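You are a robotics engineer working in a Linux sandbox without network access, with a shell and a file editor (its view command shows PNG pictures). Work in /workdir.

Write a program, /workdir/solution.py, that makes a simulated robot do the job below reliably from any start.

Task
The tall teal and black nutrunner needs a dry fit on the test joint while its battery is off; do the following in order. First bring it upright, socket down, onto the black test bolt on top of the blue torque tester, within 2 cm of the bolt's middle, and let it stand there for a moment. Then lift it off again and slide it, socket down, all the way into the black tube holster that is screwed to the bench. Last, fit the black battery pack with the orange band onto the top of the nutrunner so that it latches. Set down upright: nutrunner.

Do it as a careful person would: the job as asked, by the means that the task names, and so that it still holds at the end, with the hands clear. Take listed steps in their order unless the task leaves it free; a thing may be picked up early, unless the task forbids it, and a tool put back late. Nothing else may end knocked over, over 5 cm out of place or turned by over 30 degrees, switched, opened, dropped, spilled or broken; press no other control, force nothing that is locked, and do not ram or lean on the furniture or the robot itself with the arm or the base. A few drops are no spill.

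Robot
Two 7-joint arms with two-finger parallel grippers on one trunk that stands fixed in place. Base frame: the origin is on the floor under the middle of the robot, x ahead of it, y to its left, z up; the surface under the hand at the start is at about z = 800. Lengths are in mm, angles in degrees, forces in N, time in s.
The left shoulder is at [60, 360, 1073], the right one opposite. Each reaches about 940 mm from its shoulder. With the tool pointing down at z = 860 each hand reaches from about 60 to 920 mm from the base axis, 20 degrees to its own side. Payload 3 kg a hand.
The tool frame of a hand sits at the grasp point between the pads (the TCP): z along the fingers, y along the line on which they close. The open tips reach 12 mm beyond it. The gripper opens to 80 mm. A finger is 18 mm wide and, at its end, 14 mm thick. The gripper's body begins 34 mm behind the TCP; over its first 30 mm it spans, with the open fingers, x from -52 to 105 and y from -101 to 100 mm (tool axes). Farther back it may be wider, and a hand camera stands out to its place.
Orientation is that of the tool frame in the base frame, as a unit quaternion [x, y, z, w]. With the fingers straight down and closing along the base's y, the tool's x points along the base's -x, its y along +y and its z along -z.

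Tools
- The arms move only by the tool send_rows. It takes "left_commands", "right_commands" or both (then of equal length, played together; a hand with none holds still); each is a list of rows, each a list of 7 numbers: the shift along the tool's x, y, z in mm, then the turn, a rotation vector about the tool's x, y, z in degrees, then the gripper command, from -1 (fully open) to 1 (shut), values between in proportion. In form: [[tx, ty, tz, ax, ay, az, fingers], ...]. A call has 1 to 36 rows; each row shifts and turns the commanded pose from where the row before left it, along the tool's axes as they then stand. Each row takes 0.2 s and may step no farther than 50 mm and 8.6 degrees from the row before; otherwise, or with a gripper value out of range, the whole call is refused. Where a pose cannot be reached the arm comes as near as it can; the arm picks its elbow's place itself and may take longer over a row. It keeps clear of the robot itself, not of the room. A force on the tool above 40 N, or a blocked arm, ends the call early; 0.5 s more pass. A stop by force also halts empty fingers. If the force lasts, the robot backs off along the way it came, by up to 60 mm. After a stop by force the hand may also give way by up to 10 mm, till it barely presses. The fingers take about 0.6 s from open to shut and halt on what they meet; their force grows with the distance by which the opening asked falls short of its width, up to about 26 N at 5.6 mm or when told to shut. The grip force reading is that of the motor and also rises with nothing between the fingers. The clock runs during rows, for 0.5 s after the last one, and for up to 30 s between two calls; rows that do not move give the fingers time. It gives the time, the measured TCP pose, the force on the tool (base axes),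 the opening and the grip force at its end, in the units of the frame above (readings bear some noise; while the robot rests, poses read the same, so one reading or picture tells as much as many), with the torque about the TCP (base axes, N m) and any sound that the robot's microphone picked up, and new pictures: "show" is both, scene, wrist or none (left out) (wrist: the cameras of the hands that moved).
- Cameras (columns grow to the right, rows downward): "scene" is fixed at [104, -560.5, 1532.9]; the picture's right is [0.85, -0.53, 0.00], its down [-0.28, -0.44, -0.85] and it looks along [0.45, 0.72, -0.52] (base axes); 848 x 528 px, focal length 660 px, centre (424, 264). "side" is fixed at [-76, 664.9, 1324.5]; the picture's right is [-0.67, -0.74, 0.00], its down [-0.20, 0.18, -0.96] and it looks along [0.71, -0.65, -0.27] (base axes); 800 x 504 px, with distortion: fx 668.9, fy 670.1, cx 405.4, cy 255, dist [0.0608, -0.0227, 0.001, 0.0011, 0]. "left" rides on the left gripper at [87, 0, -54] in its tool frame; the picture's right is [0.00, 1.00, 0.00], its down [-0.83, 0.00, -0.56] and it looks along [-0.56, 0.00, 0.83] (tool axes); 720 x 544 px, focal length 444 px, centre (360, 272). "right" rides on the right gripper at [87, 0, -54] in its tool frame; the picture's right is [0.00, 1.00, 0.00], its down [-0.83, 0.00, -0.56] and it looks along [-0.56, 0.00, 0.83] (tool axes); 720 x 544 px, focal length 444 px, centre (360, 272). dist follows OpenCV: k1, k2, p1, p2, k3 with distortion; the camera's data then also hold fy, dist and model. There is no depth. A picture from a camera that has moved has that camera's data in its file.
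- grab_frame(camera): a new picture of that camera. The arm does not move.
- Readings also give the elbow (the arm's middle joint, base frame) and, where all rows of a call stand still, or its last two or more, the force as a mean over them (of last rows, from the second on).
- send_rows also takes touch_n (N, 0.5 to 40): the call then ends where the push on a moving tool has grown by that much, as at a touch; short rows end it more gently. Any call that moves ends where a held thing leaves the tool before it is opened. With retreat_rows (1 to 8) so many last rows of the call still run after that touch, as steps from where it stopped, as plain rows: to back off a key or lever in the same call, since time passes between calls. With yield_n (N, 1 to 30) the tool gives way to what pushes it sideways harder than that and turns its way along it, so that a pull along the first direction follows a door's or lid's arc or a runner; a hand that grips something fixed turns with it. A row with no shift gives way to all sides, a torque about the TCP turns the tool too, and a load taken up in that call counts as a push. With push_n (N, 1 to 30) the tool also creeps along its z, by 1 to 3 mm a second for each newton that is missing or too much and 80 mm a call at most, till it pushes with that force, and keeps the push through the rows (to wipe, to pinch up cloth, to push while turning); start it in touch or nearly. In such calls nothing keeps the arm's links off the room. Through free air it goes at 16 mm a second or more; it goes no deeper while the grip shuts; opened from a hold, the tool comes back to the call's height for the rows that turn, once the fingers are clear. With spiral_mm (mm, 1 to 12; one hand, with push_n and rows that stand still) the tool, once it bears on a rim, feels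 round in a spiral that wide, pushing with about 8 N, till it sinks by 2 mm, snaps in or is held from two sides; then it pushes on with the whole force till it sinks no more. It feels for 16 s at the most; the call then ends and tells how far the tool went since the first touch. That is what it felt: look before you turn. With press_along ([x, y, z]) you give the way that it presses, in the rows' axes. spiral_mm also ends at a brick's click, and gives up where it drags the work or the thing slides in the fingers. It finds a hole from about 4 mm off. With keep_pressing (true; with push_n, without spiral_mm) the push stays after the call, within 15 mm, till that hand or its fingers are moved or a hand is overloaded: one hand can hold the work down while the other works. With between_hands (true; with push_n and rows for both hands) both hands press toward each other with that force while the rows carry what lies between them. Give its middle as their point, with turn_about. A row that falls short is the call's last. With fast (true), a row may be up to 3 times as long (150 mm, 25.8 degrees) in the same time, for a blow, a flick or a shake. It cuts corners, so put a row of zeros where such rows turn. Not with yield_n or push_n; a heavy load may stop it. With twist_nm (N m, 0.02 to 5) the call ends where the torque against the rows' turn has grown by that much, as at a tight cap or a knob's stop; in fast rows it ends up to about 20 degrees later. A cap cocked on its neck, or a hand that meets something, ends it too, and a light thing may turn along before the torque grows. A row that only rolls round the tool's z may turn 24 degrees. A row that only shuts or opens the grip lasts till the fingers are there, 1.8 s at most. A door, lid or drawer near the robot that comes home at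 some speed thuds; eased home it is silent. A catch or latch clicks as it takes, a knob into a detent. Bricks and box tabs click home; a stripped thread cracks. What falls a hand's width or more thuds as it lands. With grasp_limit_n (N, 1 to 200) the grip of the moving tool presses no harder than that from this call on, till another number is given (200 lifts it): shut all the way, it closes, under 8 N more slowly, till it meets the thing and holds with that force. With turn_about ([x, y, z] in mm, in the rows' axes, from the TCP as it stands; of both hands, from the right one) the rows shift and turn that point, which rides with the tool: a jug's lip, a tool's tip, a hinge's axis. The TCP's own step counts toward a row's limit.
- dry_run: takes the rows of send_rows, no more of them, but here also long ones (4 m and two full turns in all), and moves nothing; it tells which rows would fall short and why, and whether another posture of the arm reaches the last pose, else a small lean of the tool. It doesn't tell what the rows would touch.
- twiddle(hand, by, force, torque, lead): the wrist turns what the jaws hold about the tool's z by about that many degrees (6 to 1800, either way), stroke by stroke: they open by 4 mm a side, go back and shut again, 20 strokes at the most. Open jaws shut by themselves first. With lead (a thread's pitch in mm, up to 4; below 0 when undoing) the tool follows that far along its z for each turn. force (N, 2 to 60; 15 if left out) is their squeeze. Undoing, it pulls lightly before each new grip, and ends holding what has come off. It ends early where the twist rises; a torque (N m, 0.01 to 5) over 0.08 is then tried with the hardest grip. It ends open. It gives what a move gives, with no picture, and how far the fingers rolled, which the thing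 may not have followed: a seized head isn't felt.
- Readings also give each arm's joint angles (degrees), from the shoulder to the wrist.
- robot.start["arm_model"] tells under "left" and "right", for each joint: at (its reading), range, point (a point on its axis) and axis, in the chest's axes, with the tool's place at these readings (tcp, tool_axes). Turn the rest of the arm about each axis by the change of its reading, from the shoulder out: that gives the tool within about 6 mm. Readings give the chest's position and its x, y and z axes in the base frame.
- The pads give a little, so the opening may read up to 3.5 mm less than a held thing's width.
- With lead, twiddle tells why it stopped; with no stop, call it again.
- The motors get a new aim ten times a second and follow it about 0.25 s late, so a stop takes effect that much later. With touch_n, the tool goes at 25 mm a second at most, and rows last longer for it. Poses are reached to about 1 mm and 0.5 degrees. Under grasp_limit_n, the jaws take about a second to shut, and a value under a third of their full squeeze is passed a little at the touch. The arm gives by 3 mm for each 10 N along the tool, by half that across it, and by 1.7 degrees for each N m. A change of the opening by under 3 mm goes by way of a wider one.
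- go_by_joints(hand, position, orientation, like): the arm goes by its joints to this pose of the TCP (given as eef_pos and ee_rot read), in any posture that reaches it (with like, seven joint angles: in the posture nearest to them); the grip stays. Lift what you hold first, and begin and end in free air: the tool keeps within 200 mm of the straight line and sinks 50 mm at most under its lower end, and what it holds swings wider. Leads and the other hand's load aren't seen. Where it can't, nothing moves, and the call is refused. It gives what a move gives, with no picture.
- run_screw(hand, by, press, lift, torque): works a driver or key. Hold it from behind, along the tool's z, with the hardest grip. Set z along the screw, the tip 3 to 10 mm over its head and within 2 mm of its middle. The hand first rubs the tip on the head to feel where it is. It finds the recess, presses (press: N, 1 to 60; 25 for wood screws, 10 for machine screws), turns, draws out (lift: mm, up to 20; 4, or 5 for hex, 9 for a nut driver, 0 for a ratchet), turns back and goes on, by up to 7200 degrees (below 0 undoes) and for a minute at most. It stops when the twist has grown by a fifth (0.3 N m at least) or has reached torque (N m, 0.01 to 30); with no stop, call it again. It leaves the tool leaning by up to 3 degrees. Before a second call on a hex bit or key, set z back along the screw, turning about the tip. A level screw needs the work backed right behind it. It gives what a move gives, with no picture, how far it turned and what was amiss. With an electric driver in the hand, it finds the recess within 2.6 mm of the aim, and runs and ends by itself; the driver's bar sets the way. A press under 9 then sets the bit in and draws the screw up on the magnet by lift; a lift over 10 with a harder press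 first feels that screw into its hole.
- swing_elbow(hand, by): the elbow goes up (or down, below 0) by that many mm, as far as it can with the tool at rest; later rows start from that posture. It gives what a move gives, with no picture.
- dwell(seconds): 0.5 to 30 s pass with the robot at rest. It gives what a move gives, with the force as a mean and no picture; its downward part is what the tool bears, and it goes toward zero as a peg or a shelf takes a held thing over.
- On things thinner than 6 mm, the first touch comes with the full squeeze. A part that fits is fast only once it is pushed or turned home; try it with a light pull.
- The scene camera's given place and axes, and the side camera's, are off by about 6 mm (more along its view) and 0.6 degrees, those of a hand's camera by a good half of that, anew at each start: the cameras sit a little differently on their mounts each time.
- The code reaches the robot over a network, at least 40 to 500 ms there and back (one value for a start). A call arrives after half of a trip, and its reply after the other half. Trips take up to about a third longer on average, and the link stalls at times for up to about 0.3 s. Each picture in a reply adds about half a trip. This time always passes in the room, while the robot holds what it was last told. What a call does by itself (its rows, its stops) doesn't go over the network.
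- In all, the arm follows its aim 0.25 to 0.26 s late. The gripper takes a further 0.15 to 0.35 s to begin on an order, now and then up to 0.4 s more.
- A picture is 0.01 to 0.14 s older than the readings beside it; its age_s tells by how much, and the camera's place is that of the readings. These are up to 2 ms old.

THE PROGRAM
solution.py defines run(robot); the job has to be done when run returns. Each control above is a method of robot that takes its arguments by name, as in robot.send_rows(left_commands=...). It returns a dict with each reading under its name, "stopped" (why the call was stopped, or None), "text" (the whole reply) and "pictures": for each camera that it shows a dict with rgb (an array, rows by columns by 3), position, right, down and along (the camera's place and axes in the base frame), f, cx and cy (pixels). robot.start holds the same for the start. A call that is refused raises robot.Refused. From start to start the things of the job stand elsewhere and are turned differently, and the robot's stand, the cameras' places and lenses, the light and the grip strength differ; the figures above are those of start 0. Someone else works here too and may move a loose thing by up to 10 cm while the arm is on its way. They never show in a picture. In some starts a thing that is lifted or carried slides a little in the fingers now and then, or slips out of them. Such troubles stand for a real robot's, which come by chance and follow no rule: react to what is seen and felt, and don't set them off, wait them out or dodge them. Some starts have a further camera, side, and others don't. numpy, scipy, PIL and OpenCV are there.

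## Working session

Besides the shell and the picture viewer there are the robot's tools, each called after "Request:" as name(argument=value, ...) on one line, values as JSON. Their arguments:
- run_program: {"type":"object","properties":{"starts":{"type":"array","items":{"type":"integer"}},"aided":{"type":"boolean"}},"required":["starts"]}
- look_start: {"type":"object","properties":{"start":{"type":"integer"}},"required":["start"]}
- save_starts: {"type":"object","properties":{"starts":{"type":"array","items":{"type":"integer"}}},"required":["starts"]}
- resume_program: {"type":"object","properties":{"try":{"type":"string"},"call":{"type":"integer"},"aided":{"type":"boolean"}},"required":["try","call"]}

Start 0 reads:
time_s: 0.0
left_eef_pos: [568.2, 311.7, 1294.7]
left_ee_rot: [0.0, 1.0, 0.0, 0.0]
left_contact_force: [0.3, 0.2, 0.1]
left_moment: [0.02, 0.01, -0.02]
left_finger_gap: 80.0
left_grasp_force: 0.1
left_joint angles: [4.5, -6.9, 0.8, 93.5, 0.1, 93.4, 5.3]
left_elbow: [105.9, 354.0, 1396.7]
right_eef_pos: [467.1, -131.7, 1313.6]
right_ee_rot: [0.0, 1.0, 0.0, 0.0]
right_contact_force: [-0.2, -0.3, 0.4]
right_moment: [0.01, 0.02, -0.03]
right_finger_gap: 79.8
right_grasp_force: 0.0
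right_joint angles: [18.1, -14.0, 9.3, 97.9, 2.2, 95.9, 27.4]
right_elbow: [59.6, -346.8, 1398.2]
chest position: [0.0, 0.2, 1072.8]
chest axes: [[1.0, -0.0002, 0.0], [0.0002, 1.0, 0.0], [0.0, 0.0, 1.0]]
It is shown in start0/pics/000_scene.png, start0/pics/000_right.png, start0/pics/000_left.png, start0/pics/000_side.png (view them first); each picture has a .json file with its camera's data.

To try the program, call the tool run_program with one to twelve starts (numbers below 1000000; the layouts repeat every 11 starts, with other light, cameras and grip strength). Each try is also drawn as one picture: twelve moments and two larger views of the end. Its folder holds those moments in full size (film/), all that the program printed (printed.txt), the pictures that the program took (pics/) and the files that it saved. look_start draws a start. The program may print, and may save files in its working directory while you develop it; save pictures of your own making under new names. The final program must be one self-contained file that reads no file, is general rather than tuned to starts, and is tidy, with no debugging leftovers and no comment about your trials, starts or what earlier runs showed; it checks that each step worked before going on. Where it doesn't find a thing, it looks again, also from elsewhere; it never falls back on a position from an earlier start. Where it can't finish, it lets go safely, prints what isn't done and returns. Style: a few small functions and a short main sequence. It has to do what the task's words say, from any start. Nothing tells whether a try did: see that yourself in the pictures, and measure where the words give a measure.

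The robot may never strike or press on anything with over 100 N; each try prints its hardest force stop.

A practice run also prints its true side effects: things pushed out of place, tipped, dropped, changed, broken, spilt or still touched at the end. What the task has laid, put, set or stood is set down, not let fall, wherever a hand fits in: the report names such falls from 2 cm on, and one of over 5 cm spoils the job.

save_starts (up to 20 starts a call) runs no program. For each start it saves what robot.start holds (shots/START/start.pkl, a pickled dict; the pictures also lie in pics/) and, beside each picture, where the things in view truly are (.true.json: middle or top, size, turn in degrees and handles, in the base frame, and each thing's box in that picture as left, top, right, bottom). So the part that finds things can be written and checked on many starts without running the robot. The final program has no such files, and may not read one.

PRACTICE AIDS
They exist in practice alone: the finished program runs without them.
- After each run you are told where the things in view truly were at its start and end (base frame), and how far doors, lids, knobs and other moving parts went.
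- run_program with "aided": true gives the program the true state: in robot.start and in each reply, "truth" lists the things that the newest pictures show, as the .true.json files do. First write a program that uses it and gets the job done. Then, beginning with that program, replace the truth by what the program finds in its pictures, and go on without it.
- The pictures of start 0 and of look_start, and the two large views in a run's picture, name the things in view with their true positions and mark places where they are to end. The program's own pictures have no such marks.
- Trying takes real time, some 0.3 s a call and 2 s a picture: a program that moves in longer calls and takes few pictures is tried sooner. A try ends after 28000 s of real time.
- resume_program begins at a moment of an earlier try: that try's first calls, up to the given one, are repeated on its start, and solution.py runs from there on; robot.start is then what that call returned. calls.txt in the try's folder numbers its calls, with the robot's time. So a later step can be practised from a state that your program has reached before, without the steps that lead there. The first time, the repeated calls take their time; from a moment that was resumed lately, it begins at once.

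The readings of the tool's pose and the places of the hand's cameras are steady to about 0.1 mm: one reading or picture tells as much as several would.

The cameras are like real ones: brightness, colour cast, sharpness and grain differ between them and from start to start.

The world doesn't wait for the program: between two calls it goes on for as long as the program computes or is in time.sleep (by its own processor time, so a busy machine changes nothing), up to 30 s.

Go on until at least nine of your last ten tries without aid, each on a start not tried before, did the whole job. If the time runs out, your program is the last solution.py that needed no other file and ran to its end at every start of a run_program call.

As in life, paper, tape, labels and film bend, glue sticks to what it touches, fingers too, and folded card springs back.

```bash
cd /workdir; ls -laR . | head -50; cat start0/pics/*.json; nproc; python3 -c "import cv2, scipy, numpy; print(cv2.__version__, scipy.__version__, numpy.__version__)"; pip list 2>/dev/null
```

```text
.:
total 16
drwxr-xr-x  4 agent agent 4096 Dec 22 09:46 .
drwxr-xr-x 22 root  root  4096 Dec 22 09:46 ..
drwxr-xr-x  2 agent agent 4096 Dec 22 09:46 pics
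drwxr-xr-x  3 agent agent 4096 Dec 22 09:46 start0

./pics:
total 8
drwxr-xr-x 2 agent agent 4096 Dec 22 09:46 .
drwxr-xr-x 4 agent agent 4096 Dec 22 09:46 ..

./start0:
total 12
drwxr-xr-x 3 agent agent 4096 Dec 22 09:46 .
drwxr-xr-x 4 agent agent 4096 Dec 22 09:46 ..
drwxr-xr-x 2 agent agent 4096 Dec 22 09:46 pics

./start0/pics:
total 2220
drwxr-xr-x 2 agent agent   4096 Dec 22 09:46 .
drwxr-xr-x 3 agent agent   4096 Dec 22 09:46 ..
-rw-r--r-- 1 agent agent    194 Jan  1  1970 000_left.json
-rw-r--r-- 1 agent agent 498002 Jan  1  1970 000_left.png
-rw-r--r-- 1 agent agent    196 Jan  1  1970 000_right.json
-rw-r--r-- 1 agent agent 504166 Jan  1  1970 000_right.png
-rw-r--r-- 1 agent agent    196 Jan  1  1970 000_scene.json
-rw-r--r-- 1 agent agent 665674 Jan  1  1970 000_scene.png
-rw-r--r-- 1 agent agent    274 Jan  1  1970 000_side.json
-rw-r--r-- 1 agent agent 570158 Jan  1  1970 000_side.png
{"position": [481.0, 311.0, 1348.5], "right": [0.0011, 1.0, -0.0004], "down": [0.8268, -0.0006, 0.5624], "along": [0.5624, -0.001, -0.8268], "f": 443.6, "cx": 360.0, "cy": 272.0, "age_s": 0.033}{"position": [380.3, -130.5, 1366.8], "right": [0.0012, 1.0, -0.0003], "down": [0.8267, -0.0008, 0.5628], "along": [0.5628, -0.0009, -0.8267], "f": 443.6, "cx": 360.0, "cy": 272.0, "age_s": 0.032}{"position": [104.0, -560.5, 1532.9], "right": [0.8489, -0.5285, 0.0], "down": [-0.2756, -0.4427, -0.8533], "along": [0.451, 0.7244, -0.5214], "f": 659.8, "cx": 424.0, "cy": 264.0, "age_s": 0.038}{"position": [-76.0, 664.9, 1324.5], "right": [-0.6728, -0.7399, 0.0], "down": [-0.1993, 0.1812, -0.9631], "along": [0.7125, -0.6479, -0.2693], "f": 668.9, "cx": 405.4, "cy": 255.0, "fy": 670.1, "dist": [0.0608, -0.0227, 0.001, 0.0011, 0], "model": "radial", "age_s": 0.054}2
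4.12.0 1.16.1 2.3.5
```

View /workdir/start0/pics/000_scene.png

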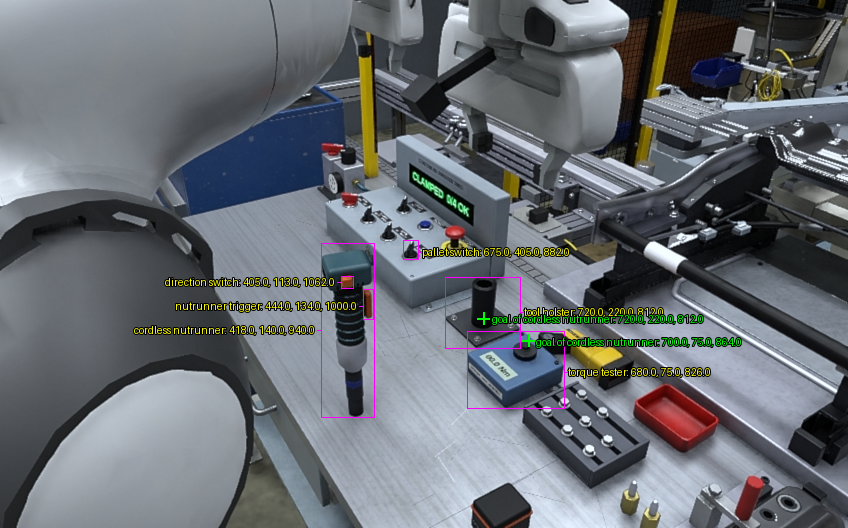

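View /workdir/start0/pics/000_right.png

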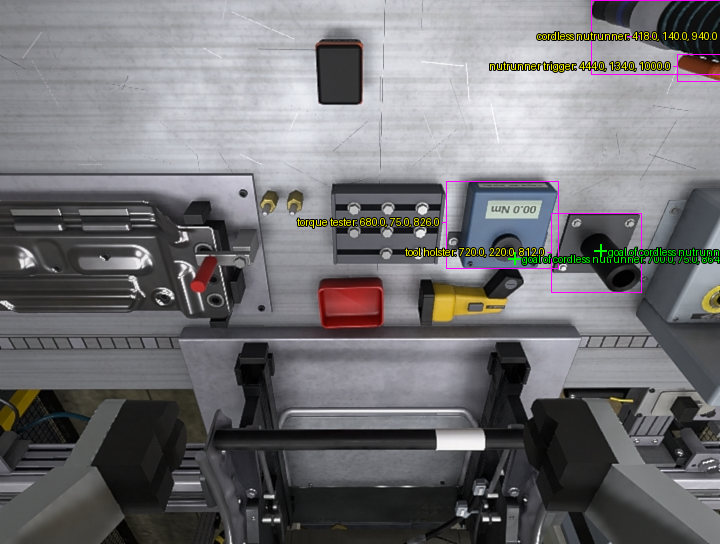

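View /workdir/start0/pics/000_left.png

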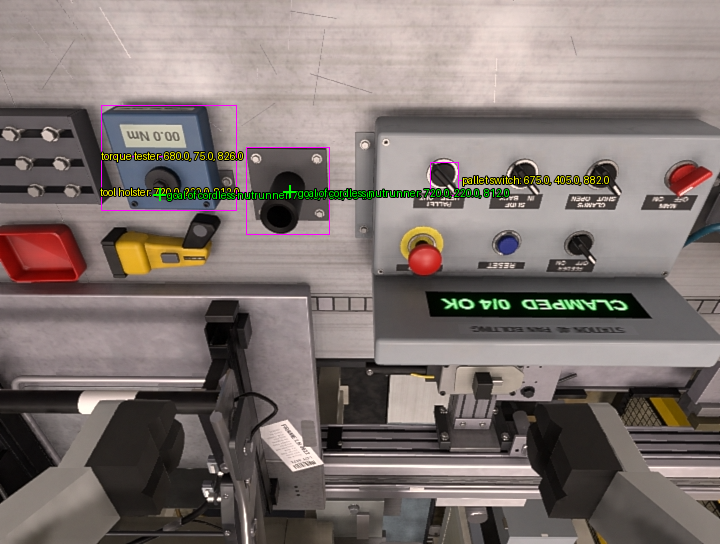

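View /workdir/start0/pics/000_side.png

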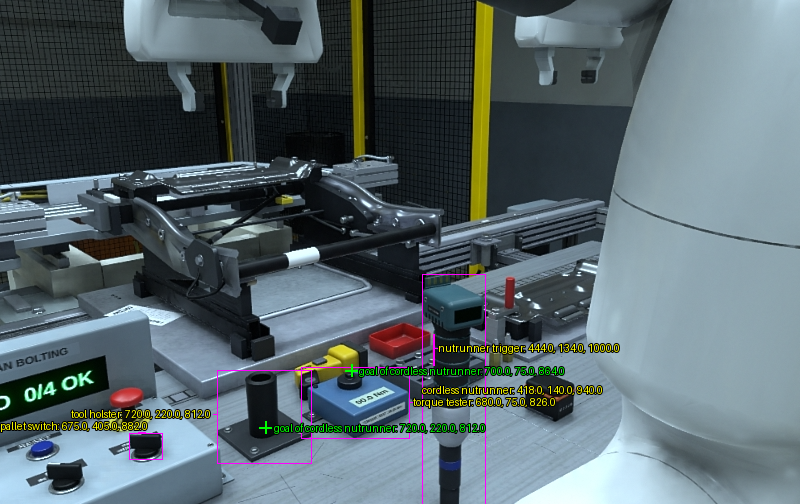

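Request:
save_starts(starts=[0,1,2,3,4,5,6,7,8,9,10,11,12,13,14,15,16,17,18,19])

```text
shots/0: start.pkl, pics/000_scene.true.json, pics/000_right.true.json, pics/000_left.true.json, pics/000_side.true.json
shots/1: start.pkl, pics/000_scene.true.json, pics/000_right.true.json, pics/000_left.true.json, pics/000_side.true.json
shots/2: start.pkl, pics/000_scene.true.json, pics/000_right.true.json, pics/000_left.true.json, pics/000_side.true.json
shots/3: start.pkl, pics/000_scene.true.json, pics/000_right.true.json, pics/000_left.true.json, pics/000_side.true.json
shots/4: start.pkl, pics/000_scene.true.json, pics/000_right.true.json, pics/000_left.true.json, pics/000_side.true.json
shots/5: start.pkl, pics/000_scene.true.json, pics/000_right.true.json, pics/000_left.true.json, pics/000_side.true.json
shots/6: start.pkl, pics/000_scene.true.json, pics/000_right.true.json, pics/000_left.true.json, pics/000_side.true.json
shots/7: start.pkl, pics/000_scene.true.json, pics/000_right.true.json, pics/000_left.true.json, pics/000_side.true.json
shots/8: start.pkl, pics/000_scene.true.json, pics/000_right.true.json, pics/000_left.true.json, pics/000_side.true.json
shots/9: start.pkl, pics/000_scene.true.json, pics/000_right.true.json, pics/000_left.true.json, pics/000_side.true.json
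shots/10: start.pkl, pics/000_scene.true.json, pics/000_right.true.json, pics/000_left.true.json, pics/000_side.true.json
shots/11: start.pkl, pics/000_scene.true.json, pics/000_right.true.json, pics/000_left.true.json, pics/000_side.true.json
shots/12: start.pkl, pics/000_scene.true.json, pics/000_right.true.json, pics/000_left.true.json, pics/000_side.true.json
shots/13: start.pkl, pics/000_scene.true.json, pics/000_right.true.json, pics/000_left.true.json, pics/000_side.true.json
shots/14: start.pkl, pics/000_scene.true.json, pics/000_right.true.json, pics/000_left.true.json, pics/000_side.true.json
shots/15: start.pkl, pics/000_scene.true.json, pics/000_right.true.json, pics/000_left.true.json, pics/000_side.true.json
shots/16: start.pkl, pics/000_scene.true.json, pics/000_right.true.json, pics/000_left.true.json, pics/000_side.true.json
shots/17: start.pkl, pics/000_scene.true.json, pics/000_right.true.json, pics/000_left.true.json, pics/000_side.true.json
shots/18: start.pkl, pics/000_scene.true.json, pics/000_right.true.json, pics/000_left.true.json, pics/000_side.true.json
shots/19: start.pkl, pics/000_scene.true.json, pics/000_right.true.json, pics/000_left.true.json, pics/000_side.true.json
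```

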